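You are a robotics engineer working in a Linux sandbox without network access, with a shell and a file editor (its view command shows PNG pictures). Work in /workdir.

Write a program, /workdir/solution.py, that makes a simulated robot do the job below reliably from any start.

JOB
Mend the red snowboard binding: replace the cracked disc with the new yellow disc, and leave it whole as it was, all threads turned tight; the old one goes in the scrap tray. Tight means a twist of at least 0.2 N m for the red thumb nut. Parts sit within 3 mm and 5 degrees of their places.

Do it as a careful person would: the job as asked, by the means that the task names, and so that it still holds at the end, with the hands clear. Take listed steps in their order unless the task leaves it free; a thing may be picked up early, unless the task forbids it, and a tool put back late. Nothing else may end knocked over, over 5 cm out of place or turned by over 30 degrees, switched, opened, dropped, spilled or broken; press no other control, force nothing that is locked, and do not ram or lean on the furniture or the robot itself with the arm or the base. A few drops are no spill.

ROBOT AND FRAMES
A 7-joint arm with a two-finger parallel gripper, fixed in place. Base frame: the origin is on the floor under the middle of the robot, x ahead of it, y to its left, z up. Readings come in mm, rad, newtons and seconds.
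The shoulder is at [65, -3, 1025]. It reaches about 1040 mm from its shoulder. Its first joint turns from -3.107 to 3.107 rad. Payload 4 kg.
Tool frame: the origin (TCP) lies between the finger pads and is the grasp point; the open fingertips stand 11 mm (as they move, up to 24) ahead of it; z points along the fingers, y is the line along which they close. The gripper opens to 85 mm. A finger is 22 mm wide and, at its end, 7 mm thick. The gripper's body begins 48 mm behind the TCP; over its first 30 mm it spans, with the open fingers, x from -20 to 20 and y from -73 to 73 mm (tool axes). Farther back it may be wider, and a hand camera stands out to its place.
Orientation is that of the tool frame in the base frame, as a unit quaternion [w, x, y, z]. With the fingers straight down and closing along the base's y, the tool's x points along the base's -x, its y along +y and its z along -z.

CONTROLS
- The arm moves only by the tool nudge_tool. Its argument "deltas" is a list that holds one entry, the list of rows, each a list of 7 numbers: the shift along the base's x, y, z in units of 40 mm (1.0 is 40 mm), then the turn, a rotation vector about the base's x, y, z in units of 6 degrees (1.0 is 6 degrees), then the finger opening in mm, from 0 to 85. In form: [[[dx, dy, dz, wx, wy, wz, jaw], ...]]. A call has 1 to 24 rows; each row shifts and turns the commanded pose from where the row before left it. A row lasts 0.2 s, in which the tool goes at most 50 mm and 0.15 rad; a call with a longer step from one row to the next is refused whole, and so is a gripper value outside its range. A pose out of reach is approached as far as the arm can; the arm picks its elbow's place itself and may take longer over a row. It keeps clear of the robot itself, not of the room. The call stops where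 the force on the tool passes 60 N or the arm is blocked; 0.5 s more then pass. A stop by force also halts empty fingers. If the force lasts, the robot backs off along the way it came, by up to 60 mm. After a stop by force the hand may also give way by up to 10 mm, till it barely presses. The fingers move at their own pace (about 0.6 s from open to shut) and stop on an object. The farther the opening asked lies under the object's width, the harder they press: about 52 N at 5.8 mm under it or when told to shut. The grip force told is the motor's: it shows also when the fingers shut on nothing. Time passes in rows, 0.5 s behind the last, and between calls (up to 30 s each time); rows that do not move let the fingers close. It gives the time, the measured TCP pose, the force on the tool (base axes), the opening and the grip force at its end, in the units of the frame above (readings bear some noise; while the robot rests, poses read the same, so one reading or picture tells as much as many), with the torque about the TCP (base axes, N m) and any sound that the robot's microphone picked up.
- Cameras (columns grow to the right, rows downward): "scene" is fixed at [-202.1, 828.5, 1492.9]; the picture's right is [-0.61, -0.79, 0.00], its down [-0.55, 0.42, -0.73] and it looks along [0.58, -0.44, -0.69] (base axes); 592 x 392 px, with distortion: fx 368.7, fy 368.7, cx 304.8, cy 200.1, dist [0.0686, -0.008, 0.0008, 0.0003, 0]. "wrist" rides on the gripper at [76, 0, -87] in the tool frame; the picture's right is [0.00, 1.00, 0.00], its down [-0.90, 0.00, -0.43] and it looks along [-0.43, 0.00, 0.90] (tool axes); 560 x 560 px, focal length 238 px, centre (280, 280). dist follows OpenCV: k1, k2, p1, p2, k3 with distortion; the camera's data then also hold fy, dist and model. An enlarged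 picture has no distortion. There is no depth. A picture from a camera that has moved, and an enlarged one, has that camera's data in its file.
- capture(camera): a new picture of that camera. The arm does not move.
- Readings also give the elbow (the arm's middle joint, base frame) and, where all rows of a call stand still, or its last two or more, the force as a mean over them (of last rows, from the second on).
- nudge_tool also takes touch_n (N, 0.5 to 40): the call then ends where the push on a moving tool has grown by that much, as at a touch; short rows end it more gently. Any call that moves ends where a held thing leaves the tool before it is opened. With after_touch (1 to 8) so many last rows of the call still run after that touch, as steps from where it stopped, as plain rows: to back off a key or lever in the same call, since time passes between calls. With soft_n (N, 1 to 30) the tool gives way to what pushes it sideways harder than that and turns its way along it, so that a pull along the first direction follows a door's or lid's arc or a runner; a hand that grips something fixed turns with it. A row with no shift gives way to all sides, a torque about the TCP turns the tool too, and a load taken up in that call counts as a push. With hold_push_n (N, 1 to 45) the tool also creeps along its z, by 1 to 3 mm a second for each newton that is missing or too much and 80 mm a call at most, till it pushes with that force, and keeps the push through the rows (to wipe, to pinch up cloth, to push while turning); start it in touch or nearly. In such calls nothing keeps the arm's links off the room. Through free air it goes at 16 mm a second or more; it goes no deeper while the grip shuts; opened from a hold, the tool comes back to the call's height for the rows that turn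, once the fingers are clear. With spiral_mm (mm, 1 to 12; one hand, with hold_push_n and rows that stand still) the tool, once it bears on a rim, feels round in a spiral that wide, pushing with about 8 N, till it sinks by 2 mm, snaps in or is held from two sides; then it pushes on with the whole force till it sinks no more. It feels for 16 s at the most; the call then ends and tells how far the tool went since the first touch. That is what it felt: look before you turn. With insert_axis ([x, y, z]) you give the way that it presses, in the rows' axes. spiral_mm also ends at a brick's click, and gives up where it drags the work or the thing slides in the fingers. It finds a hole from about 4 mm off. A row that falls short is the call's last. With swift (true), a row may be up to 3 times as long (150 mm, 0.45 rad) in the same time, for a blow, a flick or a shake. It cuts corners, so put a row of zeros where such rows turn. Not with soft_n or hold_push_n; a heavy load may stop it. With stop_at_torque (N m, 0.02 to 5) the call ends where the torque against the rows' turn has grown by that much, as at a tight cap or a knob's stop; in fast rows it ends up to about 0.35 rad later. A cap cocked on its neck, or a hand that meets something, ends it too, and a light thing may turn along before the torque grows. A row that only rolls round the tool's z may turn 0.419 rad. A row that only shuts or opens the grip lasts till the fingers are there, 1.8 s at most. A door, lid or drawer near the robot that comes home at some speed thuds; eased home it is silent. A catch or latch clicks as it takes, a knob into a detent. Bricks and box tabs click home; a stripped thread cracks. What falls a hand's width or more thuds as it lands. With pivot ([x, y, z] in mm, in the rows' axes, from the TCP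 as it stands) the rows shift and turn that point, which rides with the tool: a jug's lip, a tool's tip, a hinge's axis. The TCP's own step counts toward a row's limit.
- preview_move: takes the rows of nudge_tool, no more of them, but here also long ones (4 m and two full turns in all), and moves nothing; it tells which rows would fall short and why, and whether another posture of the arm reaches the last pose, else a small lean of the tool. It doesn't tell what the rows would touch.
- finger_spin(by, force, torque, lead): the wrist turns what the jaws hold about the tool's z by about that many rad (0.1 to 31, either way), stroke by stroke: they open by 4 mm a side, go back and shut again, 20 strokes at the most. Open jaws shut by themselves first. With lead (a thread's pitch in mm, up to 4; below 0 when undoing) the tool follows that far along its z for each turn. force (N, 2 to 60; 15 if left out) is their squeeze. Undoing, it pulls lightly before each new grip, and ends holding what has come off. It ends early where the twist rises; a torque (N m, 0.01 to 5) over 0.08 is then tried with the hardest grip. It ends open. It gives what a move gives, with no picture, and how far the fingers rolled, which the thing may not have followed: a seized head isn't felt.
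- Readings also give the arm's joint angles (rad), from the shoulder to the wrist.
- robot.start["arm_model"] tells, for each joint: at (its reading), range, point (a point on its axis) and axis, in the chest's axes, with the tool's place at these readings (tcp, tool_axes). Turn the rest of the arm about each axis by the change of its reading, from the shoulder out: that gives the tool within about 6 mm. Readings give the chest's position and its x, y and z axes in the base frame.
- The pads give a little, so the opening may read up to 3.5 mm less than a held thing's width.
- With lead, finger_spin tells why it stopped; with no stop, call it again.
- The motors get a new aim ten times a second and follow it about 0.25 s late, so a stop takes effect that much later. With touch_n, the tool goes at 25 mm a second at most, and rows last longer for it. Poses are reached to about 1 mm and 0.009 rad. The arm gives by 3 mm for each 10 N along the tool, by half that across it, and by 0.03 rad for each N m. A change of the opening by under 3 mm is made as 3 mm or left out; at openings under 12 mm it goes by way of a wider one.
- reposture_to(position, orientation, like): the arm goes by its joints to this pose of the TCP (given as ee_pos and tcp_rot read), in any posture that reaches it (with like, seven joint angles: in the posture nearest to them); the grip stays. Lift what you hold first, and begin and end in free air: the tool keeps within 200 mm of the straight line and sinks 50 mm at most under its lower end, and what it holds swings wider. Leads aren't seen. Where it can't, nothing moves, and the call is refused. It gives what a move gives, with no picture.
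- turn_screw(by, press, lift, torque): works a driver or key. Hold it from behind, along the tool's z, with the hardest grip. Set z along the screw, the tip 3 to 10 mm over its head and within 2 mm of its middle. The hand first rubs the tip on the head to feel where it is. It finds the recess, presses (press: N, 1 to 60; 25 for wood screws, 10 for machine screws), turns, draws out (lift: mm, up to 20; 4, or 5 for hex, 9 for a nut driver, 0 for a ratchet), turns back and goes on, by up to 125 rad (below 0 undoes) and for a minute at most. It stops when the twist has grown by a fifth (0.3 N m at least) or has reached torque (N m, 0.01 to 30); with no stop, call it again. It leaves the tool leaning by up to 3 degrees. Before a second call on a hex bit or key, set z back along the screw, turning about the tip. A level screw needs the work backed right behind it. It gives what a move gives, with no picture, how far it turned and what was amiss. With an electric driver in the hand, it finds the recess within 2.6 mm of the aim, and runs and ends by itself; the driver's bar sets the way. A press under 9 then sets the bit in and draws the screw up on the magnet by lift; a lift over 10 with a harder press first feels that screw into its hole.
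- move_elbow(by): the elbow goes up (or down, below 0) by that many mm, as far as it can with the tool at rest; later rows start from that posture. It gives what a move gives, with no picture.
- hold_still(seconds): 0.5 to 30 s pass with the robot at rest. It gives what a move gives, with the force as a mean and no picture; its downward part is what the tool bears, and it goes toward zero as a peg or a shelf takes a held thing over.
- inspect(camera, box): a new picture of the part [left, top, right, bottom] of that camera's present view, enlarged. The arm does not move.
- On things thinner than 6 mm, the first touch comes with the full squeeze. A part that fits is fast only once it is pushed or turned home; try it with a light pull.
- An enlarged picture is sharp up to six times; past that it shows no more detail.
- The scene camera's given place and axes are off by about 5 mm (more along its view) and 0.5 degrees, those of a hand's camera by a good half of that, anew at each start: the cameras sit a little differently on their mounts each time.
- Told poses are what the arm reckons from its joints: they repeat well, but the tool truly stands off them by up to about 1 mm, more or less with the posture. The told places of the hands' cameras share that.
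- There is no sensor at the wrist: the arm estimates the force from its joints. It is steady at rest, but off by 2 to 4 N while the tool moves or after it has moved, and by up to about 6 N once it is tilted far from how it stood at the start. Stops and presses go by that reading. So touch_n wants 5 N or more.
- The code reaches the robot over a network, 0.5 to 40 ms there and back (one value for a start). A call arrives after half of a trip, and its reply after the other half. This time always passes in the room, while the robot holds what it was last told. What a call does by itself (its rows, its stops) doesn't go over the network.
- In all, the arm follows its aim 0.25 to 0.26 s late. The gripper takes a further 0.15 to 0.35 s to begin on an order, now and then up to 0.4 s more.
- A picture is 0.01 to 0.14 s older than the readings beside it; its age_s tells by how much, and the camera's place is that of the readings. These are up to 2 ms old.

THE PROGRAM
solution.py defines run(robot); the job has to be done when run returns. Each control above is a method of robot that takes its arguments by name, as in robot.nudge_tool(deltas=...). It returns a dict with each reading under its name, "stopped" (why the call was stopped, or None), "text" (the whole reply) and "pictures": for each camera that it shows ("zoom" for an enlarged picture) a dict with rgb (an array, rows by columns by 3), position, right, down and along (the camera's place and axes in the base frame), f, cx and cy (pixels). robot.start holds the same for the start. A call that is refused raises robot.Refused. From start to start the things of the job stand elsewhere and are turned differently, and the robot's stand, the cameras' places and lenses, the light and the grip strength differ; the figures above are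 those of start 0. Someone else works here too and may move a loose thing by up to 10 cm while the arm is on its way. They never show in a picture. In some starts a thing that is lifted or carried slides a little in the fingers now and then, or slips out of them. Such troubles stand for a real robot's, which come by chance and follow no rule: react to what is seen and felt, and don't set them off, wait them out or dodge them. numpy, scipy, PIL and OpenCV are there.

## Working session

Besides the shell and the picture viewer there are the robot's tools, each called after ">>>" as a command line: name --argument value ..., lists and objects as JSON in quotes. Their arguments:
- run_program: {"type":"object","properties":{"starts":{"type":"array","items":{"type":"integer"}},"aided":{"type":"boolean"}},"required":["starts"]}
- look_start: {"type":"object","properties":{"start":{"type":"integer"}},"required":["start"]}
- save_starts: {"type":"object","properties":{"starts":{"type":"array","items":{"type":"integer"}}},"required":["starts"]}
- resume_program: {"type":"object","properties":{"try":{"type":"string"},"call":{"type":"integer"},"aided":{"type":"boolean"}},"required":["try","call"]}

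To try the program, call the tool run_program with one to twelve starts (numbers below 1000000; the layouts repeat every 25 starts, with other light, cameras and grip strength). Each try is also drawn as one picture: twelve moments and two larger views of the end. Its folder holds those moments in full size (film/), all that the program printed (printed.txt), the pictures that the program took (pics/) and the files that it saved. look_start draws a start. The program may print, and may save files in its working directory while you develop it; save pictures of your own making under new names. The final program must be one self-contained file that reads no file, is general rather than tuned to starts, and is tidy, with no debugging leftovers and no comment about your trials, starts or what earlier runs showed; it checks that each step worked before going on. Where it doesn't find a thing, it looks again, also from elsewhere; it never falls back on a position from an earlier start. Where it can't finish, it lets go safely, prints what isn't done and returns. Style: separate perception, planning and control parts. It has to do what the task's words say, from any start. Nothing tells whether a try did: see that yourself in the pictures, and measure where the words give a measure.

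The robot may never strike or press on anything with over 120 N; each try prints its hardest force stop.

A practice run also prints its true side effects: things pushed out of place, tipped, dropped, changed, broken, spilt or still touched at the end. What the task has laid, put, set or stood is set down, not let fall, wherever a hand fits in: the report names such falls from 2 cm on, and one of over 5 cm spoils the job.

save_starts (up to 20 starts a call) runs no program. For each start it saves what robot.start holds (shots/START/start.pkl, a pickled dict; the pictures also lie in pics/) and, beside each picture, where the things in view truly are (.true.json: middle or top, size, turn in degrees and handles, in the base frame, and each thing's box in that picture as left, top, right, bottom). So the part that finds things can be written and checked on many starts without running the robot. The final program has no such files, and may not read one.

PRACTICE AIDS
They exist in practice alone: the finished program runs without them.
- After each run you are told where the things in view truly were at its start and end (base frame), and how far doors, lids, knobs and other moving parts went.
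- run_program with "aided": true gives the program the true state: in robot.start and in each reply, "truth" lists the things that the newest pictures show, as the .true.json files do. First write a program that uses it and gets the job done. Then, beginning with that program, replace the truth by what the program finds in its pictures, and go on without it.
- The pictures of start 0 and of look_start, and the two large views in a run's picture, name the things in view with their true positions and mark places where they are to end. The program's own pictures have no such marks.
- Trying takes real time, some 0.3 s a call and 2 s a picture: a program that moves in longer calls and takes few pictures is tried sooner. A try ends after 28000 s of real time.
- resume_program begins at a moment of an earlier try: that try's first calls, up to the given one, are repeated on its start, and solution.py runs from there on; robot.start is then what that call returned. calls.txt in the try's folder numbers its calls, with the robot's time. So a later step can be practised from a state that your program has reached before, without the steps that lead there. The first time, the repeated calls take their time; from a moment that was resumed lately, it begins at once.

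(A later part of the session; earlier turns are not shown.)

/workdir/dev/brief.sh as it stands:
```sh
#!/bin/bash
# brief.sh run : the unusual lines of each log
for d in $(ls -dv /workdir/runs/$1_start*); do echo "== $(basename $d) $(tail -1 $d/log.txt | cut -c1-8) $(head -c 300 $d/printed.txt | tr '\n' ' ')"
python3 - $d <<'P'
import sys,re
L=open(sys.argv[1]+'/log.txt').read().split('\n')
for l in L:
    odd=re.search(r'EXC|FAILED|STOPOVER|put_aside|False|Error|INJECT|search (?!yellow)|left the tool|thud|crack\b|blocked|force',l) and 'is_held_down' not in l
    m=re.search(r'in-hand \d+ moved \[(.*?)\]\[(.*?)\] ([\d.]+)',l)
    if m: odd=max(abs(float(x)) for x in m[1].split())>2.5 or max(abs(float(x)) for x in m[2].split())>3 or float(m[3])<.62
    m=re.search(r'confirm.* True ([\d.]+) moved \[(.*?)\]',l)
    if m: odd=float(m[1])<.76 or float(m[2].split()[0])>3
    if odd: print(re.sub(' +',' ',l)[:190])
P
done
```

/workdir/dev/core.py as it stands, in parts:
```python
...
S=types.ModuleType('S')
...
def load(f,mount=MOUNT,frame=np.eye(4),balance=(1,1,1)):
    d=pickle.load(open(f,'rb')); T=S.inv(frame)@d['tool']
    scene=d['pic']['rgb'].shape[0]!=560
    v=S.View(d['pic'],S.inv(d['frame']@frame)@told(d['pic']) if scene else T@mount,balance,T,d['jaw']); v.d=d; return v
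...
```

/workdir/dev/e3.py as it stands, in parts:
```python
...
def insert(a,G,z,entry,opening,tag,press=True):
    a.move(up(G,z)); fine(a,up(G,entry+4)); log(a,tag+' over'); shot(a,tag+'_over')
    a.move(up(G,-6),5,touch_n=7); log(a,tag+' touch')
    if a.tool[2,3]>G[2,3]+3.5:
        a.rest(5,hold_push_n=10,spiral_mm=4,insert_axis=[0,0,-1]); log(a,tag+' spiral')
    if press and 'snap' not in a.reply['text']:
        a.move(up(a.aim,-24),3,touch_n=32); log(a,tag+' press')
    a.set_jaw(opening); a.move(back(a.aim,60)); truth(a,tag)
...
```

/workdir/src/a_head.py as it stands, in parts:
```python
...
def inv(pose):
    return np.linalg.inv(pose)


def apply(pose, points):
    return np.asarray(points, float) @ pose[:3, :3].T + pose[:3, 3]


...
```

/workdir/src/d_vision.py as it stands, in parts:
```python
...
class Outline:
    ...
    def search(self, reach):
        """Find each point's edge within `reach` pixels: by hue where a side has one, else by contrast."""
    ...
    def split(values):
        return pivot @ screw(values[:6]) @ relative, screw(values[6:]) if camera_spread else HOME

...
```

>>> run_program --starts '[0,2,5,6,8,11,26,28,29,32,35,37]' --aided true

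```text
start 0: the program ran to its end; ended at 932 s after 611 calls; force stops 0; side effects: none; picture: runs/019_start0/film.png
truly, at the start (base frame, mm): red baseplate middle [452.0, 353.0, 788.0], turned -45.0 degrees; yellow disc middle [465.0, 607.0, 748.0], turned -120.0 degrees; red-striped footbed middle [452.0, 353.0, 792.0], turned -45.0 degrees; red highback middle [497.0, 398.0, 849.0], turned -45.0 degrees; red strap middle [424.0, 325.0, 829.0], turned -45.0 degrees; cracked disc middle [449.0, 350.0, 781.0], turned -45.0 degrees; bind scrap top [113.0, 580.0, 744.0], turned -45.0 degrees; scrap tray middle [113.0, 580.0, 752.0], turned -45.0 degrees
truly, at the end (base frame, mm): red baseplate middle [452.0, 353.0, 788.0], turned -45.0 degrees; yellow disc middle [448.0, 350.0, 781.0], turned -45.0 degrees; red-striped footbed middle [452.0, 353.0, 792.0], turned -45.0 degrees; red highback middle [497.0, 398.0, 849.0], turned -45.0 degrees; red strap middle [424.0, 325.0, 829.0], turned -45.0 degrees; cracked disc middle [112.0, 580.0, 752.0], turned -15.0 degrees; bind scrap top [113.0, 580.0, 744.0], turned -45.0 degrees; blue strap middle [651.0, 99.0, 829.0], turned -45.0 degrees; blue highback middle [723.0, 172.0, 849.0], turned -45.0 degrees; blue-striped footbed middle [678.0, 127.0, 792.0], turned -45.0 degrees; blue baseplate middle [678.0, 127.0, 788.0], turned -45.0 degrees; green disc middle [675.0, 124.0, 781.0], turned -45.0 degrees; leaflet middle [618.0, 708.0, 873.0], turned -47.0 degrees; scrap tray middle [113.0, 580.0, 752.0], turned -45.0 degrees
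The binding is mended and the cracked disc lies in the scrap tray.
real 3140 cpu 32

start 2: the program ran to its end; ended at 972 s after 563 calls; force stops 0; side effects: none; picture: runs/019_start2/film.png
truly, at the start (base frame, mm): red baseplate middle [346.0, 388.0, 788.0], turned -45.0 degrees; yellow disc middle [268.0, 772.0, 748.0], turned 26.0 degrees; red-striped footbed middle [346.0, 389.0, 792.0], turned -45.0 degrees; red highback middle [391.0, 434.0, 849.0], turned -45.0 degrees; red strap middle [318.0, 361.0, 829.0], turned -45.0 degrees; cracked disc middle [343.0, 385.0, 781.0], turned -45.0 degrees; bind scrap top [66.0, 624.0, 744.0], turned -82.0 degrees
truly, at the end (base frame, mm): red baseplate middle [346.0, 388.0, 788.0], turned -45.0 degrees; yellow disc middle [343.0, 386.0, 781.0], turned -45.0 degrees; red-striped footbed middle [346.0, 389.0, 792.0], turned -45.0 degrees; red highback middle [391.0, 434.0, 849.0], turned -45.0 degrees; red strap middle [318.0, 361.0, 829.0], turned -45.0 degrees; cracked disc middle [65.0, 624.0, 752.0], turned 8.0 degrees; bind scrap top [66.0, 624.0, 744.0], turned -82.0 degrees; blue strap middle [544.0, 134.0, 829.0], turned -45.0 degrees; blue highback middle [617.0, 207.0, 849.0], turned -45.0 degrees; blue-striped footbed middle [572.0, 162.0, 792.0], turned -45.0 degrees; blue baseplate middle [572.0, 162.0, 788.0], turned -45.0 degrees; green disc middle [569.0, 159.0, 781.0], turned -45.0 degrees; scrap tray middle [66.0, 624.0, 752.0], turned -82.0 degrees
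The binding is mended and the cracked disc lies in the scrap tray.
real 3224 cpu 26

start 5: the program ran to its end; ended at 908 s after 616 calls; force stops 1, the hardest at 64 N; side effects: none; picture: runs/019_start5/film.png
truly, at the start (base frame, mm): red baseplate middle [381.0, 494.0, 788.0], turned -45.0 degrees; yellow disc middle [213.0, 836.0, 748.0], turned 109.0 degrees; red-striped footbed middle [381.0, 495.0, 792.0], turned -45.0 degrees; red highback middle [426.0, 540.0, 849.0], turned -45.0 degrees; red strap middle [353.0, 467.0, 829.0], turned -45.0 degrees; cracked disc middle [378.0, 492.0, 781.0], turned -45.0 degrees; bind scrap top [42.0, 721.0, 744.0], turned -45.0 degrees; blue strap middle [580.0, 241.0, 829.0], turned -45.0 degrees; blue-striped footbed middle [608.0, 268.0, 792.0], turned -45.0 degrees; blue highback middle [653.0, 313.0, 849.0], turned -45.0 degrees; green disc middle [605.0, 265.0, 781.0], turned -45.0 degrees; blue baseplate middle [607.0, 268.0, 788.0], turned -45.0 degrees
truly, at the end (base frame, mm): red baseplate middle [381.0, 494.0, 788.0], turned -45.0 degrees; yellow disc middle [379.0, 492.0, 781.0], turned 135.0 degrees; red-striped footbed middle [381.0, 495.0, 792.0], turned -45.0 degrees; red highback middle [427.0, 540.0, 849.0], turned -45.0 degrees; red strap middle [354.0, 467.0, 829.0], turned -45.0 degrees; cracked disc middle [43.0, 721.0, 752.0], turned 15.0 degrees; bind scrap top [42.0, 721.0, 744.0], turned -45.0 degrees; blue strap middle [580.0, 241.0, 829.0], turned -45.0 degrees; blue highback middle [653.0, 313.0, 849.0], turned -45.0 degrees; blue-striped footbed middle [608.0, 268.0, 792.0], turned -45.0 degrees; blue baseplate middle [607.0, 268.0, 788.0], turned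 -45.0 degrees; green disc middle [605.0, 265.0, 781.0], turned -45.0 degrees; leaflet middle [492.0, 891.0, 873.0], turned -50.0 degrees
The binding is mended and the cracked disc lies in the scrap tray.
real 3045 cpu 26

start 6: the program ran to its end; ended at 984 s after 626 calls; force stops 0; side effects: none; picture: runs/019_start6/film.png
truly, at the start (base frame, mm): red baseplate middle [487.0, 459.0, 788.0], turned -45.0 degrees; yellow disc middle [380.0, 792.0, 748.0], turned -98.0 degrees; red-striped footbed middle [487.0, 459.0, 792.0], turned -45.0 degrees; red highback middle [532.0, 504.0, 849.0], turned -45.0 degrees; red strap middle [460.0, 431.0, 829.0], turned -45.0 degrees; cracked disc middle [484.0, 456.0, 781.0], turned -45.0 degrees; bind scrap top [204.0, 701.0, 744.0], turned 140.0 degrees
truly, at the end (base frame, mm): red baseplate middle [487.0, 459.0, 788.0], turned -45.0 degrees; yellow disc middle [484.0, 456.0, 781.0], turned -45.0 degrees; red-striped footbed middle [487.0, 459.0, 792.0], turned -45.0 degrees; red highback middle [532.0, 504.0, 849.0], turned -45.0 degrees; red strap middle [460.0, 431.0, 829.0], turned -45.0 degrees; cracked disc middle [203.0, 701.0, 752.0], turned -10.0 degrees; bind scrap top [204.0, 701.0, 744.0], turned 140.0 degrees; blue strap middle [687.0, 206.0, 829.0], turned -45.0 degrees; blue highback middle [761.0, 279.0, 849.0], turned -45.0 degrees; blue-striped footbed middle [715.0, 234.0, 792.0], turned -45.0 degrees; green disc middle [711.0, 230.0, 781.0], turned -45.0 degrees; blue baseplate middle [715.0, 233.0, 788.0], turned -45.0 degrees; leaflet middle [648.0, 815.0, 873.0], turned -52.0 degrees; scrap tray middle [204.0, 701.0, 752.0], turned 140.0 degrees
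The binding is mended and the cracked disc lies in the scrap tray.
real 3245 cpu 58

start 8: the program ran to its end; ended at 926 s after 646 calls; force stops 0; side effects: none; picture: runs/019_start8/film.png
truly, at the start (base frame, mm): red baseplate middle [452.0, 424.0, 788.0], turned -45.0 degrees; yellow disc middle [265.0, 786.0, 748.0], turned 152.0 degrees; red-striped footbed middle [452.0, 424.0, 792.0], turned -45.0 degrees; red highback middle [497.0, 469.0, 849.0], turned -45.0 degrees; red strap middle [424.0, 396.0, 829.0], turned -45.0 degrees; cracked disc middle [449.0, 421.0, 781.0], turned -45.0 degrees; bind scrap top [113.0, 651.0, 744.0], turned -45.0 degrees
truly, at the end (base frame, mm): red baseplate middle [452.0, 424.0, 788.0], turned -45.0 degrees; yellow disc middle [448.0, 421.0, 781.0], turned 135.0 degrees; red-striped footbed middle [452.0, 424.0, 792.0], turned -45.0 degrees; red highback middle [497.0, 469.0, 849.0], turned -45.0 degrees; red strap middle [424.0, 396.0, 829.0], turned -45.0 degrees; cracked disc middle [113.0, 649.0, 752.0], turned -15.0 degrees; blue strap middle [651.0, 170.0, 829.0], turned -45.0 degrees; blue highback middle [723.0, 243.0, 849.0], turned -45.0 degrees; blue-striped footbed middle [678.0, 198.0, 792.0], turned -45.0 degrees; blue baseplate middle [678.0, 197.0, 788.0], turned -45.0 degrees; green disc middle [675.0, 195.0, 781.0], turned -45.0 degrees; leaflet middle [704.0, 683.0, 873.0], turned -33.0 degrees
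The binding is mended and the cracked disc lies in the scrap tray.
real 3050 cpu 26

start 11: the program ran to its end; ended at 957 s after 625 calls; force stops 0; side effects: none; picture: runs/019_start11/film.png
truly, at the start (base frame, mm): red baseplate middle [452.0, 494.0, 788.0], turned -45.0 degrees; yellow disc middle [259.0, 832.0, 748.0], turned 171.0 degrees; red-striped footbed middle [452.0, 495.0, 792.0], turned -45.0 degrees; red highback middle [497.0, 540.0, 849.0], turned -45.0 degrees; red strap middle [424.0, 467.0, 829.0], turned -45.0 degrees; cracked disc middle [449.0, 492.0, 781.0], turned -45.0 degrees; bind scrap top [113.0, 721.0, 744.0], turned -45.0 degrees; scrap tray middle [113.0, 721.0, 752.0], turned -45.0 degrees
truly, at the end (base frame, mm): red baseplate middle [452.0, 494.0, 788.0], turned -45.0 degrees; yellow disc middle [449.0, 491.0, 781.0], turned 135.0 degrees; red-striped footbed middle [452.0, 495.0, 792.0], turned -45.0 degrees; red highback middle [497.0, 540.0, 849.0], turned -45.0 degrees; red strap middle [424.0, 467.0, 829.0], turned -45.0 degrees; cracked disc middle [117.0, 720.0, 752.0], turned -14.0 degrees; bind scrap top [113.0, 721.0, 744.0], turned -45.0 degrees; blue strap middle [652.0, 241.0, 829.0], turned -45.0 degrees; blue highback middle [725.0, 314.0, 849.0], turned -45.0 degrees; blue-striped footbed middle [680.0, 269.0, 792.0], turned -45.0 degrees; green disc middle [676.0, 265.0, 781.0], turned -45.0 degrees; blue baseplate middle [680.0, 268.0, 788.0], turned -45.0 degrees; leaflet middle [670.0, 795.0, 873.0], turned -59.0 degrees
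The binding is mended and the cracked disc lies in the scrap tray.
real 3287 cpu 31

start 26: the program ran to its end; ended at 870 s after 582 calls; force stops 0; side effects: none; picture: runs/019_start26/film.png
truly, at the start (base frame, mm): red baseplate middle [346.0, 388.0, 788.0], turned -45.0 degrees; yellow disc middle [298.0, 689.0, 748.0], turned -105.0 degrees; red-striped footbed middle [346.0, 389.0, 792.0], turned -45.0 degrees; red highback middle [391.0, 434.0, 849.0], turned -45.0 degrees; red strap middle [318.0, 361.0, 829.0], turned -45.0 degrees; cracked disc middle [343.0, 385.0, 781.0], turned -45.0 degrees; bind scrap top [61.0, 723.0, 744.0], turned 137.0 degrees; blue strap middle [544.0, 134.0, 829.0], turned -45.0 degrees; blue highback middle [617.0, 207.0, 849.0], turned -45.0 degrees; blue-striped footbed middle [572.0, 162.0, 792.0], turned -45.0 degrees; green disc middle [569.0, 159.0, 781.0], turned -45.0 degrees; blue baseplate middle [572.0, 162.0, 788.0], turned -45.0 degrees
truly, at the end (base frame, mm): red baseplate middle [346.0, 388.0, 788.0], turned -45.0 degrees; yellow disc middle [342.0, 385.0, 781.0], turned 135.0 degrees; red-striped footbed middle [346.0, 389.0, 792.0], turned -45.0 degrees; red highback middle [391.0, 434.0, 849.0], turned -45.0 degrees; red strap middle [318.0, 361.0, 829.0], turned -45.0 degrees; cracked disc middle [62.0, 723.0, 752.0], turned -14.0 degrees; blue strap middle [544.0, 134.0, 829.0], turned -45.0 degrees; blue highback middle [617.0, 207.0, 849.0], turned -45.0 degrees; blue-striped footbed middle [572.0, 162.0, 792.0], turned -45.0 degrees; blue baseplate middle [572.0, 162.0, 788.0], turned -45.0 degrees; green disc middle [569.0, 159.0, 781.0], turned -45.0 degrees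; leaflet middle [501.0, 769.0, 873.0], turned -39.0 degrees
The binding is mended and the cracked disc lies in the scrap tray.
real 3046 cpu 26

start 28: the program ran to its end; ended at 860 s after 580 calls; force stops 0; side effects: none; picture: runs/019_start28/film.png
truly, at the start (base frame, mm): red baseplate middle [519.0, 80.0, 788.0], turned -90.0 degrees; yellow disc middle [631.0, 568.0, 748.0], turned -154.0 degrees; red-striped footbed middle [519.0, 80.0, 792.0], turned -90.0 degrees; red highback middle [583.0, 80.0, 849.0], turned -90.0 degrees; red strap middle [480.0, 80.0, 829.0], turned -90.0 degrees; cracked disc middle [515.0, 80.0, 781.0], turned -90.0 degrees; bind scrap top [440.0, 480.0, 744.0], turned -90.0 degrees; blue strap middle [480.0, -240.0, 829.0], turned -90.0 degrees; blue highback middle [583.0, -240.0, 849.0], turned -90.0 degrees; blue-striped footbed middle [520.0, -240.0, 792.0], turned -90.0 degrees; green disc middle [515.0, -240.0, 781.0], turned -90.0 degrees; blue baseplate middle [519.0, -240.0, 788.0], turned -90.0 degrees
truly, at the end (base frame, mm): red baseplate middle [519.0, 80.0, 788.0], turned -90.0 degrees; yellow disc middle [515.0, 79.0, 781.0], turned -90.0 degrees; red-striped footbed middle [520.0, 80.0, 792.0], turned -90.0 degrees; red highback middle [583.0, 80.0, 849.0], turned -90.0 degrees; red strap middle [480.0, 80.0, 829.0], turned -90.0 degrees; cracked disc middle [440.0, 479.0, 752.0], turned -30.0 degrees; bind scrap top [440.0, 480.0, 744.0], turned -90.0 degrees; blue strap middle [480.0, -240.0, 829.0], turned -90.0 degrees; blue highback middle [583.0, -240.0, 849.0], turned -90.0 degrees; blue-striped footbed middle [520.0, -240.0, 792.0], turned -90.0 degrees; blue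 baseplate middle [519.0, -240.0, 788.0], turned -90.0 degrees; green disc middle [515.0, -240.0, 781.0], turned -90.0 degrees; leaflet middle [856.0, 276.0, 873.0], turned -88.0 degrees
The binding is mended and the cracked disc lies in the scrap tray.
real 3013 cpu 27

start 29: the program ran to its end; ended at 868 s after 570 calls; force stops 0; side effects: none; picture: runs/019_start29/film.png
truly, at the start (base frame, mm): red baseplate middle [487.0, 318.0, 788.0], turned -45.0 degrees; yellow disc middle [387.0, 669.0, 748.0], turned -69.0 degrees; red-striped footbed middle [487.0, 318.0, 792.0], turned -45.0 degrees; red highback middle [532.0, 363.0, 849.0], turned -45.0 degrees; red strap middle [460.0, 290.0, 829.0], turned -45.0 degrees; cracked disc middle [484.0, 315.0, 781.0], turned -45.0 degrees; bind scrap top [148.0, 545.0, 744.0], turned -45.0 degrees; blue strap middle [686.0, 64.0, 829.0], turned -45.0 degrees; blue-striped footbed middle [714.0, 92.0, 792.0], turned -45.0 degrees; green disc middle [711.0, 89.0, 781.0], turned -45.0 degrees; blue baseplate middle [713.0, 91.0, 788.0], turned -45.0 degrees; blue highback middle [759.0, 137.0, 849.0], turned -45.0 degrees
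truly, at the end (base frame, mm): red baseplate middle [487.0, 318.0, 788.0], turned -45.0 degrees; yellow disc middle [484.0, 315.0, 781.0], turned -45.0 degrees; red-striped footbed middle [488.0, 318.0, 792.0], turned -45.0 degrees; red highback middle [533.0, 363.0, 849.0], turned -45.0 degrees; red strap middle [460.0, 290.0, 829.0], turned -45.0 degrees; cracked disc middle [148.0, 545.0, 752.0], turned -15.0 degrees; bind scrap top [148.0, 545.0, 744.0], turned -45.0 degrees; blue strap middle [686.0, 64.0, 829.0], turned -45.0 degrees; blue highback middle [759.0, 137.0, 849.0], turned -45.0 degrees; blue-striped footbed middle [714.0, 92.0, 792.0], turned -45.0 degrees; blue baseplate middle [713.0, 91.0, 788.0], turned -45.0 degrees; green disc middle [711.0, 89.0, 781.0], turned -45.0 degrees; leaflet middle [731.0, 600.0, 873.0], turned -43.0 degrees
The binding is mended and the cracked disc lies in the scrap tray.
real 2875 cpu 24

start 32: the program ran to its end; ended at 923 s after 570 calls; force stops 0; side effects: none; picture: runs/019_start32/film.png
truly, at the start (base frame, mm): red baseplate middle [452.0, 424.0, 788.0], turned -45.0 degrees; yellow disc middle [299.0, 824.0, 748.0], turned 141.0 degrees; red-striped footbed middle [452.0, 424.0, 792.0], turned -45.0 degrees; red highback middle [497.0, 469.0, 849.0], turned -45.0 degrees; red strap middle [424.0, 396.0, 829.0], turned -45.0 degrees; cracked disc middle [449.0, 421.0, 781.0], turned -45.0 degrees; bind scrap top [113.0, 651.0, 744.0], turned -45.0 degrees; scrap tray middle [113.0, 651.0, 752.0], turned -45.0 degrees
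truly, at the end (base frame, mm): red baseplate middle [452.0, 424.0, 788.0], turned -45.0 degrees; yellow disc middle [448.0, 421.0, 781.0], turned 135.0 degrees; red-striped footbed middle [452.0, 424.0, 792.0], turned -45.0 degrees; red highback middle [497.0, 469.0, 849.0], turned -45.0 degrees; red strap middle [424.0, 396.0, 829.0], turned -45.0 degrees; cracked disc middle [113.0, 651.0, 752.0], turned -15.0 degrees; bind scrap top [113.0, 651.0, 744.0], turned -45.0 degrees; blue strap middle [651.0, 170.0, 829.0], turned -45.0 degrees; blue highback middle [723.0, 243.0, 849.0], turned -45.0 degrees; blue-striped footbed middle [678.0, 198.0, 792.0], turned -45.0 degrees; blue baseplate middle [678.0, 197.0, 788.0], turned -45.0 degrees; green disc middle [675.0, 195.0, 781.0], turned -45.0 degrees; leaflet middle [641.0, 758.0, 873.0], turned -35.0 degrees; scrap tray middle [113.0, 651.0, 752.0], turned -45.0 degrees
The binding is mended and the cracked disc lies in the scrap tray.
real 3195 cpu 24

start 35: the program ran to its end; ended at 944 s after 576 calls; force stops 0; side effects: none; picture: runs/019_start35/film.png
truly, at the start (base frame, mm): red baseplate middle [416.0, 459.0, 788.0], turned -45.0 degrees; yellow disc middle [306.0, 799.0, 748.0], turned -36.0 degrees; red-striped footbed middle [417.0, 459.0, 792.0], turned -45.0 degrees; red highback middle [462.0, 504.0, 849.0], turned -45.0 degrees; red strap middle [389.0, 431.0, 829.0], turned -45.0 degrees; cracked disc middle [414.0, 456.0, 781.0], turned -45.0 degrees; bind scrap top [78.0, 686.0, 744.0], turned -45.0 degrees; blue strap middle [615.0, 205.0, 829.0], turned -45.0 degrees
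truly, at the end (base frame, mm): red baseplate middle [416.0, 459.0, 788.0], turned -45.0 degrees; yellow disc middle [414.0, 456.0, 781.0], turned -45.0 degrees; red-striped footbed middle [417.0, 459.0, 792.0], turned -45.0 degrees; red highback middle [462.0, 505.0, 849.0], turned -45.0 degrees; red strap middle [389.0, 432.0, 829.0], turned -45.0 degrees; cracked disc middle [79.0, 686.0, 752.0], turned -15.0 degrees; bind scrap top [78.0, 686.0, 744.0], turned -45.0 degrees; blue strap middle [615.0, 205.0, 829.0], turned -45.0 degrees; blue highback middle [688.0, 278.0, 849.0], turned -45.0 degrees; blue-striped footbed middle [643.0, 233.0, 792.0], turned -45.0 degrees; blue baseplate middle [643.0, 233.0, 788.0], turned -45.0 degrees; green disc middle [640.0, 230.0, 781.0], turned -45.0 degrees; leaflet middle [680.0, 729.0, 873.0], turned -36.0 degrees
The binding is mended and the cracked disc lies in the scrap tray.
real 3236 cpu 24

start 37: the program ran to its end; ended at 484 s after 297 calls; force stops 0; side effects: none; picture: runs/019_start37/film.png
truly, at the start (base frame, mm): red baseplate middle [416.0, 459.0, 788.0], turned -45.0 degrees; yellow disc middle [202.0, 873.0, 748.0], turned -110.0 degrees; red-striped footbed middle [417.0, 459.0, 792.0], turned -45.0 degrees; red highback middle [462.0, 504.0, 849.0], turned -45.0 degrees; red strap middle [389.0, 431.0, 829.0], turned -45.0 degrees; cracked disc middle [414.0, 456.0, 781.0], turned -45.0 degrees; bind scrap top [78.0, 686.0, 744.0], turned -45.0 degrees; blue strap middle [615.0, 205.0, 829.0], turned -45.0 degrees; blue-striped footbed middle [643.0, 233.0, 792.0], turned -45.0 degrees; green disc middle [640.0, 230.0, 781.0], turned -45.0 degrees; blue baseplate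 middle [643.0, 233.0, 788.0], turned -45.0 degrees; blue highback middle [688.0, 278.0, 849.0], turned -45.0 degrees
truly, at the end (base frame, mm): red baseplate middle [416.0, 459.0, 788.0], turned -45.0 degrees; yellow disc middle [413.0, 456.0, 781.0], turned -45.0 degrees; red thumb nut middle [540.0, 337.0, 777.0], turned 35.0 degrees; red thumb nut middle [554.0, 368.0, 777.0], turned 41.0 degrees; red-striped footbed middle [321.0, 554.0, 786.0], turned -45.0 degrees; red highback middle [469.0, 283.0, 815.0], turned -45.0 degrees; red strap middle [576.0, 394.0, 811.0], turned -45.0 degrees; cracked disc middle [77.0, 685.0, 752.0], turned -15.0 degrees; bind scrap top [78.0, 686.0, 744.0], turned -45.0 degrees; blue highback middle [688.0, 278.0, 849.0], turned -45.0 degrees; blue strap middle [615.0, 205.0, 829.0], turned -45.0 degrees; blue-striped footbed middle [643.0, 233.0, 792.0], turned -45.0 degrees; blue baseplate middle [643.0, 233.0, 788.0], turned -45.0 degrees; green disc middle [640.0, 230.0, 781.0], turned -45.0 degrees; leaflet middle [525.0, 754.0, 873.0], turned -55.0 degrees
Stopped: the thumb nut lies where the hand cannot take it. Not done: tighten a thumb nut; tighten a thumb nut; see how the baseplate lies; click the footbed home; click the highback home; click the strap home; check the mended binding.
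real 1652 cpu 25
```

```bash
cd /workdir && cp -r src bak/src_019 && dev/brief.sh 019
```

```text
== 019_start0 [932] co The binding is mended and the cracked disc lies in the scrap tray. real 3140 cpu 32 
[431] ! stopped in row 14: the held thing left the tool
[431] EXC in travel Slipped() p=[177.2 -3.9 55.5] l=[ 1. -9.] f=5 F=[-0. -1. 2.] w=29.2
[825] confirm highback 060 False 0.39 moved [19.4 12.8] [-159.3 -193. -35.2][ 0.4 -0.1 12.8] TRUTH-err [ 7.7 25.5 -1.2] dyaw 0.1 tilt 0.2/0
[825] search highback
[839] take False cost 3 p=[ -52.3 -187.9 176.9] l=[ 3. -5.] f=28 F=[-1. -1. 0.] w=85.3 goal [-0. -0.1 -0.1][0. 0.1 0. ]
== 019_start2 [972] co The binding is mended and the cracked disc lies in the scrap tray. real 3224 cpu 26 
[874] confirm highback 058 True 0.93 moved [8.3 0.8] [-154.7 -167.5 -34.6][ 0.1 0.1 -0.2] TRUTH-err [ 0.2 -0.1 -0.8] dyaw 0.1 tilt 0.1/0
[874] take False cost 3 p=[ -66.9 -215.5 116.7] l=[23. -5.] f=62 F=[-1. -1. -1.] w=29.5 goal [-0.1 -0.2 -0.2][-0.1 -0. -0.1]
== 019_start5 [908] co The binding is mended and the cracked disc lies in the scrap tray. real 3045 cpu 26 
[100] in-hand 015 moved [-6.5 -0.1 19.1][ 1. -0.5 -1.8] 0.95
[784] in-hand 054 moved [-0.1 -0.3 4.1][-0. 1.4 -0.6] 0.66
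[860] confirm strap 062 True 0.75 moved [0.3 0.2] [ 106. -159. -18.3][0.1 0.3 0.2] TRUTH-err [ 0.2 -0.1 -1.4] dyaw 0.8 tilt 0.3/0
== 019_start6 [984] co The binding is mended and the cracked disc lies in the scrap tray. real 3245 cpu 58 
[111] confirm strap 013 True 0.75 moved [0.5 0.7] [ 105.1 -159.9 -18. ][-0.6 -0. 0.3] TRUTH-err [ 1. 0.1 -0.6] dyaw 0.4 tilt 0.6/0
[862] confirm highback 057 False 0.0 moved [6. 0.9] [-148.2 -156.7 -35. ][ 0.1 -0. 1.2] TRUTH-err [19.2 79. -0.3] dyaw -8.6 tilt 0.1/1
[862] search highback
[875] take False cost 8 p=[ -78.5 -298. 214. ] l=[-6. -1.] f=-79 F=[-0. -1. 1.] w=85.1 goal [ 0. -0.8 -0.2][-0.1 -0. -0. ]
[934] in-hand 065 moved [2.6 0.5 0.8][ 0.2 -5.1 0.1] 0.8
[984] confirm footbed 071 True 0.75 moved [1.4 0.2] [ 0.4 0.5 -0. ][-0.1 -0.2 0.1] TRUTH-err [ 2.1 0.3 -0.1] dyaw 0.1 tilt 0.2/0
== 019_start8 [926] co The binding is mended and the cracked disc lies in the scrap tray. real 3050 cpu 26 
[823] confirm highback 060 True 0.93 moved [13.4 0.4] [-157.1 -172.9 -34.5][0.1 0.1 0.1] TRUTH-err [-1.2 0.2 -1.4] dyaw 0.3 tilt 0.1/0
[823] take False cost 3 p=[ -65.9 -215.7 117.9] l=[24. -4.] f=62 F=[3. 0. 1.] w=30.4 goal [-0.5 -0.2 0. ][-0. 0. 0.1]
== 019_start11 [957] co The binding is mended and the cracked disc lies in the scrap tray. real 3287 cpu 31 
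[80] confirm strap 012 True 0.75 moved [1.3 0.3] [ 105.2 -158.9 -18.6][-0.1 0.3 -0.1] TRUTH-err [-0.6 -0.3 -2.8] dyaw 1.2 tilt 0.3/0
[422] confirm scrap tray 030 True 0.96 moved [3.1 0.1] [-66.2 401.7 -32.5][-0.3 -0.3 90. ] TRUTH-err [-0.1 -0.2 5.9] dyaw 1.2 tilt 0.3/None
[826] confirm highback 056 False 0.0 moved [4.9 2.8] [-155.1 -160.3 -35.3][ 0.1 -0.1 3.8] TRUTH-err [17.3 71.9 -2.1] dyaw -3.7 tilt 0.2/0
[826] search highback
[839] take False cost 6 p=[ -74.7 -293.3 223.2] l=[-5. -1.] f=-76 F=[-2. -2. 1.] w=85.2 goal [-0.2 -0.4 0.1][-0. 0. 0.]
[857] in-hand 060 moved [1.4 0.9 0.2][ 1.3 -1.7 -4. ] 0.94
== 019_start26 [870] co The binding is mended and the cracked disc lies in the scrap tray. real 3046 cpu 26 
== 019_start28 [860] co The binding is mended and the cracked disc lies in the scrap tray. real 3013 cpu 27 
[76] confirm strap 012 True 0.74 moved [0.7 0.2] [ 105.4 -159.7 -18.5][ 0.1 0.2 -0. ] TRUTH-err [ 0.1 -1.1 -2.3] dyaw 0.1 tilt 0.2/0
[781] confirm highback 056 True 0.92 moved [5.1 0.8] [-154.6 -163.7 -35.1][ 0. 0. -0.8] TRUTH-err [ 0.2 -0.3 -1.8] dyaw 0.2 tilt 0.1/0
[813] confirm strap 060 True 0.73 moved [0.1 0.1] [ 105.4 -159.9 -18.6][ 0.1 0.3 -0.1] TRUTH-err [ 0.1 -1.2 -2.3] dyaw -0.0 tilt 0.3/0
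== 019_start29 [868] co The binding is mended and the cracked disc lies in the scrap tray. real 2875 cpu 24 
[77] confirm strap 012 True 0.75 moved [0.9 0.5] [ 105.5 -159.1 -18.1][0. 0.1 0.5] TRUTH-err [-0. 0.4 -1.8] dyaw 0.2 tilt 0.1/0
== 019_start32 [923] co The binding is mended and the cracked disc lies in the scrap tray. real 3195 cpu 24 
[837] confirm highback 057 True 0.95 moved [7.1 0.9] [-155.6 -165.6 -34.6][ 0.1 0.1 -0.9] TRUTH-err [ 0.5 0.4 -0.9] dyaw 0.2 tilt 0.1/0
[923] confirm footbed 068 True 0.72 moved [0.5 0.2] [ 0. -0.2 -0.1][-0. -0.3 0. ] TRUTH-err [ 0.1 0.1 -1. ] dyaw 0.1 tilt 0.3/0
== 019_start35 [944] co The binding is mended and the cracked disc lies in the scrap tray. real 3236 cpu 24 
[409] in-hand 031 moved [ 0. -0.1 3.5][-0.2 -0.2 -0.3] 0.93
[844] confirm highback 056 True 0.94 moved [10.1 1.8] [-155.4 -167.6 -34.8][ 0.1 -0.1 -1.3] TRUTH-err [ 0. -0.1 -0.8] dyaw 0.2 tilt 0.1/0
[844] take False cost 3 p=[ -66.4 -214.5 118.3] l=[24. -4.] f=63 F=[-3. -1. -2.] w=30.1 goal [ 0.1 -0.6 -0.2][-0.1 0.1 0. ]
== 019_start37 [474] EX Stopped: the thumb nut lies where the hand cannot take it. Not done: tighten a thumb nut; tighten a thumb nut; see how the baseplate lies; click the footbed home; click the highback home; click the strap home; check the mended binding. real 1652 cpu 25 
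[97] in-hand 016 moved [1.6 0.1 2.9][ 1.1 2.3 -2.4] 0.95
[463] confirm thumb nut 042 False 0.0 moved [0. 0.] [ 4.9 -114.5 0.7][ 0. -0. 2.2] 
[463] search thumb nut
[474] take False cost 0 p=[ 38.2 -174.9 141.6] l=[-5. -2.] f=-64 F=[1. 1. 0.] w=85.2 goal [25. 0. 17.][0. 0. 0.]
[474] STOPOVER thumb nut [ 35.8 -161.3 -0.1][-0. 0. 74.] -> None 5s
[474] EXC in bring Trouble('the thumb nut lies where the hand cannot take it') p=[ 38.2 -174.9 141.6] l=[-5. -2.] f=-64 F=[1. 1. 0.] w=85.2
```

```bash
cd /workdir/dev && cat > track.py <<'E'
from core import *
import re
run,name=sys.argv[1],sys.argv[2]
for s in sys.argv[3:]:
    L=open(f'../runs/{run}_start{s}/log.txt').read().split('\n'); out=[]; last=None; lt=None
    for f in sorted(glob.glob(f'../runs/{run}_start{s}/*.pkl'))[3:]:
        d=pickle.load(open(f,'rb')); n=f.split('/')[-1][:3]
        t=[re.match(r'\[(\d+)',l)[1] for l in L if re.search(rf' {n} ',l) and re.search('hand|conf|spots|recog|calib',l)]
        c=sorted(tuple(S.apply(S.inv(d['frame']),x.get('centre',x.get('top'))).round().astype(int).tolist()) for x in d['truth'] or [] if x['name']==name)
        if c:
            if last is None or len(c)!=len(last) or np.abs(np.array(c)-last).max()>1: out.append(f"(seen {lt}) t{t[0] if t else '?'}:{c}"); last=np.array(c)
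            lt=t[0] if t else '?'
    print(s,' '.join(out).replace(', ',','))
E
python3 track.py 019 'red highback' 0 2 6 8 11 26 35; sed -n '/bring yellow/,/bring thumb/p' ../runs/019_start0/log.txt | cut -c1-170 | head -32
```

```text
0 (seen None) t26:[(68,0,77)] (seen 90) t92:[(69,1,97)] (seen 92) t97:[(-85,-160,54)] (seen 97) t102:[(-86,-160,43)] (seen 804) t825:[(-93,-186,44)] (seen 845) t859:[(-92,-187,56)] (seen 859) t863:[(68,0,102)] (seen 863) t867:[(69,-1,96)] (seen 867) t890:[(68,0,77)]
2 (seen None) t27:[(69,0,77)] (seen 92) t95:[(69,-1,96)] (seen 95) t100:[(-83,-161,53)] (seen 100) t105:[(-84,-160,43)] (seen 859) t874:[(-86,-168,43)] (seen 886) t897:[(-86,-169,55)] (seen 897) t902:[(69,0,101)] (seen 902) t908:[(68,1,97)] (seen 914) t933:[(69,0,77)]
6 (seen None) t28:[(67,0,77)] (seen 125) t128:[(67,1,96)] (seen 128) t132:[(-85,-159,54)] (seen 132) t137:[(-86,-159,43)] (seen 840) t862:[(-103,-239,43)] (seen 880) t893:[(-104,-239,55)] (seen 893) t900:[(68,-1,102)] (seen 900) t903:[(68,0,97)] (seen 903) t920:[(67,0,77)]
8 (seen None) t26:[(69,0,78)] (seen 90) t93:[(68,1,97)] (seen 93) t98:[(-84,-160,54)] (seen 98) t103:[(-84,-160,44)] (seen 797) t823:[(-87,-173,44)] (seen 831) t842:[(-87,-173,56)] (seen 842) t846:[(68,2,102)] (seen 846) t852:[(68,2,97)] (seen 858) t882:[(69,0,78)]
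11 (seen None) t26:[(68,-1,78)] (seen 92) t96:[(68,-1,97)] (seen 96) t100:[(-85,-161,53)] (seen 100) t105:[(-84,-161,44)] (seen 806) t826:[(-103,-232,44)] (seen 844) t857:[(-99,-233,55)] (seen 857) t863:[(68,1,104)] (seen 863) t869:[(68,1,97)] (seen 875) t904:[(68,-1,78)]
26 (seen None) t25:[(69,1,78)] (seen 90) t93:[(69,1,97)] (seen 93) t97:[(-84,-160,54)] (seen 97) t102:[(-84,-159,44)] (seen 794) t808:[(-84,-158,55)] (seen 808) t812:[(67,2,102)] (seen 812) t819:[(69,1,98)] (seen 819) t831:[(69,1,78)]
35 (seen None) t30:[(68,-1,77)] (seen 92) t95:[(69,0,96)] (seen 95) t100:[(-84,-160,53)] (seen 100) t105:[(-84,-159,43)] (seen 825) t844:[(-87,-169,43)] (seen 852) t863:[(-87,-169,55)] (seen 863) t867:[(68,0,101)] (seen 867) t873:[(69,0,97)] (seen 873) t893:[(69,0,77)]
[411] bring yellow disc
[415]   confirm yellow disc 035 True 0.94 moved [0.8 0.2] [193.6 170.7 -31.8][ -0.3 -0.1 105.2] TRUTH-err [0.5 0.4 0.6] dyaw 0.2 tilt 0.3/0
[423]   feel 0.7 p=[195.5 170.5 -10.8] l=[  3. -10.] f=15 F=[-1. -1.  1.] w=85.3
[426]  take True cost 32 p=[195.2 170.5  -9.2] l=[  3. -10.] f=15 F=[ 1. -1.  2.] w=79.9 goal [0. 0. 0.][0. 0. 0.]
[428]    in-hand 036 moved [-0.7 0.6 0.1][ 0.1 0.5 -0.4] 0.93
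[428]     load [193.5 169.8 -21.5][ -0.6 -0.6 105.6] TRUTH-err [ 1.   0.3 -0.1] dyaw 0.6 tilt 0.8/0
[431]      ! stopped in row 14: the held thing left the tool
[431]   EXC in travel Slipped() p=[177.2  -3.9  55.5] l=[ 1. -9.] f=5 F=[-0. -1.  2.] w=29.2
[432]  search yellow disc
[435]   spots 037 [[193.0, -18.0, -10.0]]
[444]   recognise 038 [193. -18. -10.] [191.4 -18.2 -31.8][ 0.1 -0.2 -73.7] 0.97 2s
[444]  found [191.4 -18.2 -31.8][ 0.1 -0.2 -73.7] TRUTH-err [0.6 0.3 0.7] dyaw 0.4 tilt 0.2/0
[451]   confirm yellow disc 039 True 0.94 moved [0.5 0.5] [191.4 -18.7 -32.1][ -0.4 -0.5 -73.7] TRUTH-err [ 0.5 -0.1  0.4] dyaw 0.3 tilt 0.6/0
[459]   feel 0.6 p=[191.5 -18.    0.3] l=[-1. -0.] f=-74 F=[-1. -1.  1.] w=43.6
[462]  take True cost 5 p=[191.8 -18.4   0.8] l=[-0. -0.] f=-74 F=[-1. -0.  1.] w=29.9 goal [0. 0. 0.][0. 0. 0.]
[463]    in-hand 040 moved [ 0.5 -0.6 0.2][-0.1 -0.4 0. ] 0.93
[463]     load [191.5 -18.8 -20.4][ -0.2 -0.1 -73.7] TRUTH-err [ 0.7 -0.2  0. ] dyaw 0.3 tilt 0.2/0
[468]   sag 24 [ 22.  46. -34.  86.  29.  56. -20.] p=[-0.3 -0.2 66.3] l=[ 0. -0.] f=-0 F=[-2. -1. -1.] w=29.9
[468]    in-hand 041 moved [-0.1 0. -0.1][ 0.  0.2 -0. ] 0.97
[468]     load [ 0.1 -0.4 33.6][ 0. -0.1 -0.2] TRUTH-err [ 0.9  0.3 -0.1] dyaw -0.2 tilt 0.1/0
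[474]    in-hand 042 moved [ 0.1 -0.  0. ][-0.1 -0.2 0.1] 0.95
[474]     load [ 0.2 0.6 26.8][-0.1 -0. -0.3] TRUTH-err [ 0.9 -0.   0.1] dyaw -0.3 tilt 0.1/0
[479]    in-hand 043 moved [ 0. -0. -0.][-0.1 -0.  0. ] 0.96
[479]     load [-0.3 0.1 26.9][-0.2 -0.  0.2] TRUTH-err [1.2 0.1 0.2] dyaw 0.2 tilt 0.2/0
[482]       ! stopped in row 9: F touch
[482]    feel 5.5 p=[ 0.3  0.8 33.3] l=[ 0. -0.] f=0 F=[-1. -1.  2.] w=29.9
[482]   lower_into True p=[ 0.3  0.8 33.3] l=[ 0. -0.] f=0 F=[-1. -1.  2.] w=29.9
[485]   let go p=[-0.8  0.1 78. ] l=[ 0. -0.] f=0 F=[-0. -1.  1.] w=42.8
[487]   confirm yellow disc 044 True 0.98 moved [1.2 0.4] [-0.3 0.8 0.9][-0.1 0.2 0.4] TRUTH-err [0.5 0.2 0.2] dyaw 0.4 tilt 0.2/0
[487]  seat True
[489]  confirm baseplate 045 True 0.92 moved [0.2 0.1] [0.1 0.3 0.1][ 0. 0. -0.] TRUTH-err [0.1 0.3 0. ] dyaw 0.0 tilt 0.0/0
[489] baseplate [-0.3 0.4 -0.1][0. 0.1 0.1]
```

```bash
cd /workdir && awk -F'[][]' '$2>=826 && $2<=864' runs/019_start6/log.txt | cut -c1-170; head -3 runs/019_start6/calls.txt | cut -c1-300; python3 - <<'E'
import pickle,glob,sys
sys.path.insert(0,'dev')
from core import *
for f in sorted(glob.glob('runs/019_start6/*.pkl'))[52:58]:
    d=pickle.load(open(f,'rb')); print(f[-12:],[(x['name'][:9],) for x in d['truth']], [S.apply(S.inv(d['frame']),x['centre']).round() for x in d['truth'] if x['name']=='red highback'])
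E
```

```text
[828]  take True cost 0 p=[ 10.3 135.1  32.8] l=[ 0. -1.] f=0 F=[-1.  0.  1.] w=53.6 goal [ 0. -0.8 -0.2][-0.1 -0. -0. ]
[830]    in-hand 054 moved [-0.4 -0.  0.9][-0.2 -0.6 0.1] 0.93
[830]     load [ 0. 134.9  6.9][-0.1 0. -0. ] TRUTH-err [ 1.  -0.4  0.8] dyaw 0.0 tilt 0.1/0
[834]    in-hand 055 moved [-0. 0. -0.][ 0.1 0.1 -0. ] 0.92
[834]     load [-0.3 -1.3 19. ][-0. -0.2 -0. ] TRUTH-err [ 1.4 -0.2  0.8] dyaw 0.0 tilt 0.2/0
[840]    in-hand 056 moved [ 0.  0. -0.1][-0.1 -0.2 -0.1] 0.93
[840]     load [-0.2 -1.2 12.8][-0.1 0.  0. ] TRUTH-err [ 1.5 -0.1  0.7] dyaw 0.1 tilt 0.1/0
[842]       ! stopped in row 5: F touch
[842]    feel 6.8 p=[10.1 -0.2 39.1] l=[-0. -1.] f=0 F=[-1.  1.  1.] w=53.6
[842]   lower_into True p=[10.1 -0.2 39.1] l=[-0. -1.] f=0 F=[-1.  1.  1.] w=53.6
[846]      ! heard: snap
[849]   press True p=[ 9.7  0.  37.1] l=[-0. -1.] f=0 F=[3. 1. 4.] w=53.6
[852]   let go p=[ 5.8  0.  78.5] l=[-0. -1.] f=0 F=[-1.  1. -1.] w=74.4
[852]  click_home True
[852] bring highback
[862]   confirm highback 057 False 0.0 moved [6.  0.9] [-148.2 -156.7 -35. ][ 0.1 -0.  1.2] TRUTH-err [19.2 79.  -0.3] dyaw -8.6 tilt 0.1/1
[862]   search highback
1 0.1 s capture
2 4.3 s nudge_tool
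3 8.0 s nudge_tool
053_conf.pkl [('red basep',), ('yellow di',), ('red-strip',), ('red highb',), ('red strap',), ('cracked d',), ('bind scra',), ('scrap tra',), ('leaflet',)] [array([ -86., -159.,   43.])]
054_hand.pkl [('red basep',), ('yellow di',), ('red-strip',), ('red highb',), ('red strap',), ('cracked d',), ('bind scra',), ('scrap tra',), ('leaflet',)] [array([ -86., -159.,   43.])]
055_hand.pkl [('red basep',), ('yellow di',), ('red-strip',), ('red highb',), ('red strap',), ('cracked d',), ('bind scra',), ('blue-stri',), ('blue base',), ('green dis',), ('blue stra',), ('blue high',), ('leaflet',), ('scrap tra',)] [array([ -86., -159.,   43.])]
056_hand.pkl [('red basep',), ('yellow di',), ('red-strip',), ('red highb',), ('red strap',), ('cracked d',), ('bind scra',), ('blue-stri',), ('blue base',), ('green dis',), ('blue stra',), ('blue high',), ('leaflet',), ('scrap tra',)] [array([ -86., -159.,   43.])]
057_conf.pkl [('red basep',), ('yellow di',), ('red-strip',), ('red highb',), ('red strap',), ('cracked d',), ('bind scra',), ('blue stra',), ('blue-stri',), ('green dis',), ('blue base',), ('blue high',)] [array([-103., -239.,   43.])]
58_spots.pkl [('red basep',), ('yellow di',), ('red-strip',), ('red highb',), ('red strap',), ('cracked d',), ('bind scra',), ('blue stra',), ('blue-stri',), ('blue high',), ('green dis',), ('blue base',)] [array([-104., -239.,   43.])]
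```

```bash
cd /workdir/dev && python3 track.py 019 'red thumb nut' 37 | cut -c1-900; awk -F'[][]' '$2>=440' ../runs/019_start37/log.txt | cut -c1-150 | tail -14; echo; awk -F'[][]' '$2>=88 && $2<=106' ../runs/019_start5/log.txt | cut -c1-170; grep -n -B3 -A6 "60 N\|passed\|! stopped in row [0-9]*: [^F]" ../runs/019_start5/log.txt | grep -v torque | cut -c1-170 | tail -32
```

```text
37 (seen None) t129:[(-25,0,22),(25,0,22)] (seen 129) t244:[(25,0,45)] (seen 244) t251:[(5,-114,16)] (seen 251) t256:[(5,-114,5)] (seen 256) t365:[(-26,0,45)] (seen 365) t373:[(3,-174,16)] (seen 373) t378:[(4,-174,5)] (seen 378) t412:[(5,-114,5)] (seen 460) t465:[(4,-174,5),(36,-162,5)]
[458]   confirm yellow disc 040 True 0.98 moved [0.7 0.2] [-0.2 -0.  0.7][ 0.3  0. 179.8] TRUTH-err [ 0.  -0.3  0.3] dyaw 0.3 tilt 0.2/0
[458]  seat True
[460]  confirm baseplate 041 True 0.92 moved [1.  0.2] [ 0.4 -0.2 0.4][-0. -0.  0.1] TRUTH-err [ 0.6 -0.3  0.5] dyaw 0.5 tilt 0.0/0
[460] baseplate [-0.1 0.2 0.1][0. 0. 0.2]
[460] bring thumb nut
[463]   confirm thumb nut 042 False 0.0 moved [0. 0.] [  4.9 -114.5  0.7][ 0. -0.  2.2] 
[463]   search thumb nut
[465]    spots 043 [[37.0, -164.0, -10.0], [208.0, 86.0, -10.0], [-82.0, 176.0, -10.0], [57.0, 181.0, -10.0]]
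[473]    sag 27 [ 57.  50.  43.  63. -29.  74. -38.] p=[  38.3 -174.8  142.1] l=[-5. -2.] f=-64 F=[1. 1. 0.] w=85.2
[474]    recognise 044 [  37. -162.    5.] [ 35.8 -161.3  -0.1][-0. 0. 74.] 0.93 1s
[474]   found [ 35.8 -161.3  -0.1][-0. 0. 74.] TRUTH-err [-0.3  0.6 -0.3] dyaw -11.6 tilt 0.0/0
[474]  take False cost 0 p=[  38.2 -174.9  141.6] l=[-5. -2.] f=-64 F=[1. 1. 0.] w=85.2 goal [25. 0. 17.][0. 0. 0.]
[474]  STOPOVER thumb nut [ 35.8 -161.3  -0.1][-0. 0. 74.] -> None 5s
[474] EXC in bring Trouble('the thumb nut lies where the hand cannot take it') p=[  38.2 -174.9  141.6] l=[-5. -2.] f=-64 F=[1. 1. 0.] w=85.2

[89]     ! heard: pop
[90]    in-hand 014 moved [ 1.3 -0.3 0.3][ 0.7 -0.3 -1.2] 0.87
[90]     load [ 1.3 0.3 17.9][-0.4 -0.2 0.2] TRUTH-err [0.7 0.2 0.2] dyaw 0.7 tilt 0.4/0
[98]      ! stopped in row 1: F passed its limit at 64 N (the readings are from after the stop)
[100]    in-hand 015 moved [-6.5 -0.1 19.1][ 1. -0.5 -1.8] 0.95
[100]     load [-151.3 -159.9 -35. ][ 0. -0.4 2.1] TRUTH-err [ 0.9  0.  -0.6] dyaw 0.7 tilt 0.4/0
[102]      ! stopped in row 4: F touch
[102]   feel 7.0 p=[ -62.1 -200.3   97.6] l=[24. -6.] f=60 F=[ 0. -2.  2.] w=5.2
[104]   let go p=[ -67.  -218.7  138.7] l=[24. -6.] f=60 F=[-2.  0.  1.] w=30.0
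[105]   confirm highback 016 True 0.94 moved [0.8 0.4] [-152.4 -160.  -35.2][ 0.2 -0.1 -0.3] TRUTH-err [ 0.2 -0.3 -1.1] dyaw 0.3 tilt 0.2/0
[105] bring footbed
33-[89]     ! heard: pop
34-[90]    in-hand 014 moved [ 1.3 -0.3 0.3][ 0.7 -0.3 -1.2] 0.87
35-[90]     load [ 1.3 0.3 17.9][-0.4 -0.2 0.2] TRUTH-err [0.7 0.2 0.2] dyaw 0.7 tilt 0.4/0
36:[98]      ! stopped in row 1: F passed its limit at 64 N (the readings are from after the stop)
37-[100]    in-hand 015 moved [-6.5 -0.1 19.1][ 1. -0.5 -1.8] 0.95
38-[100]     load [-151.3 -159.9 -35. ][ 0. -0.4 2.1] TRUTH-err [ 0.9  0.  -0.6] dyaw 0.7 tilt 0.4/0
39-[102]      ! stopped in row 4: F touch
40-[102]   feel 7.0 p=[ -62.1 -200.3   97.6] l=[24. -6.] f=60 F=[ 0. -2.  2.] w=5.2
41-[104]   let go p=[ -67.  -218.7  138.7] l=[24. -6.] f=60 F=[-2.  0.  1.] w=30.0
42-[105]   confirm highback 016 True 0.94 moved [0.8 0.4] [-152.4 -160.  -35.2][ 0.2 -0.1 -0.3] TRUTH-err [ 0.2 -0.3 -1.1] dyaw 0.3 tilt 0.2/0
--
137-[508]    feel 3.2 p=[24.7 -0.3 49.9] l=[-0.  0.] f=172 F=[-1. -1.  4.] w=23.6
138-[519]    is_held_down True p=[24.4 -0.8 48.9] l=[-0.  0.] f=-149 F=[-5. -4. -1.] w=23.6
139-[519]   start_thread True
142-[618]   tighten True p=[25.  -0.1 43. ] l=[-0.  0.] f=-80 F=[-3. -1.  1.] w=36.8
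143-[620]   let go p=[25.2  0.1 88.6] l=[-0.  0.] f=-80 F=[-1. -3.  2.] w=36.8
144-[620]  screw_on True
145-[620] bring thumb nut
146-[624]   confirm thumb nut 047 True 0.96 moved [0.5 0.8] [  5.2 -174.6  0.8][-0. -0.  0.8] TRUTH-err [ 0.5 -0.6  0.4] dyaw 6.4 tilt 0.1/0
--
159-[656]    feel 3.7 p=[-25.9   0.5  50.2] l=[-1. -2.] f=174 F=[-2. -3.  1.] w=24.0
160-[667]    is_held_down True p=[-25.9  -0.4  49.2] l=[ 1. -2.] f=-145 F=[-1. -1.  2.] w=24.0
161-[667]   start_thread True
164-[763]   tighten True p=[-25.1   0.4  43.6] l=[ 0. -0.] f=-71 F=[-0. -2.  2.] w=35.6
165-[765]   let go p=[-24.9   0.   88.8] l=[ 0. -0.] f=-71 F=[-0. -1. -0.] w=35.6
166-[765]  screw_on True
167-[769]  confirm baseplate 052 True 0.93 moved [0.4 0.2] [ 0.1 -0.  0.2][-0. -0.1 0. ] TRUTH-err [ 0.6 -0.   0.3] dyaw 0.6 tilt 0.1/0
168-[769] baseplate [0.1 0.1 0. ][ 0. -0. -0.]
```

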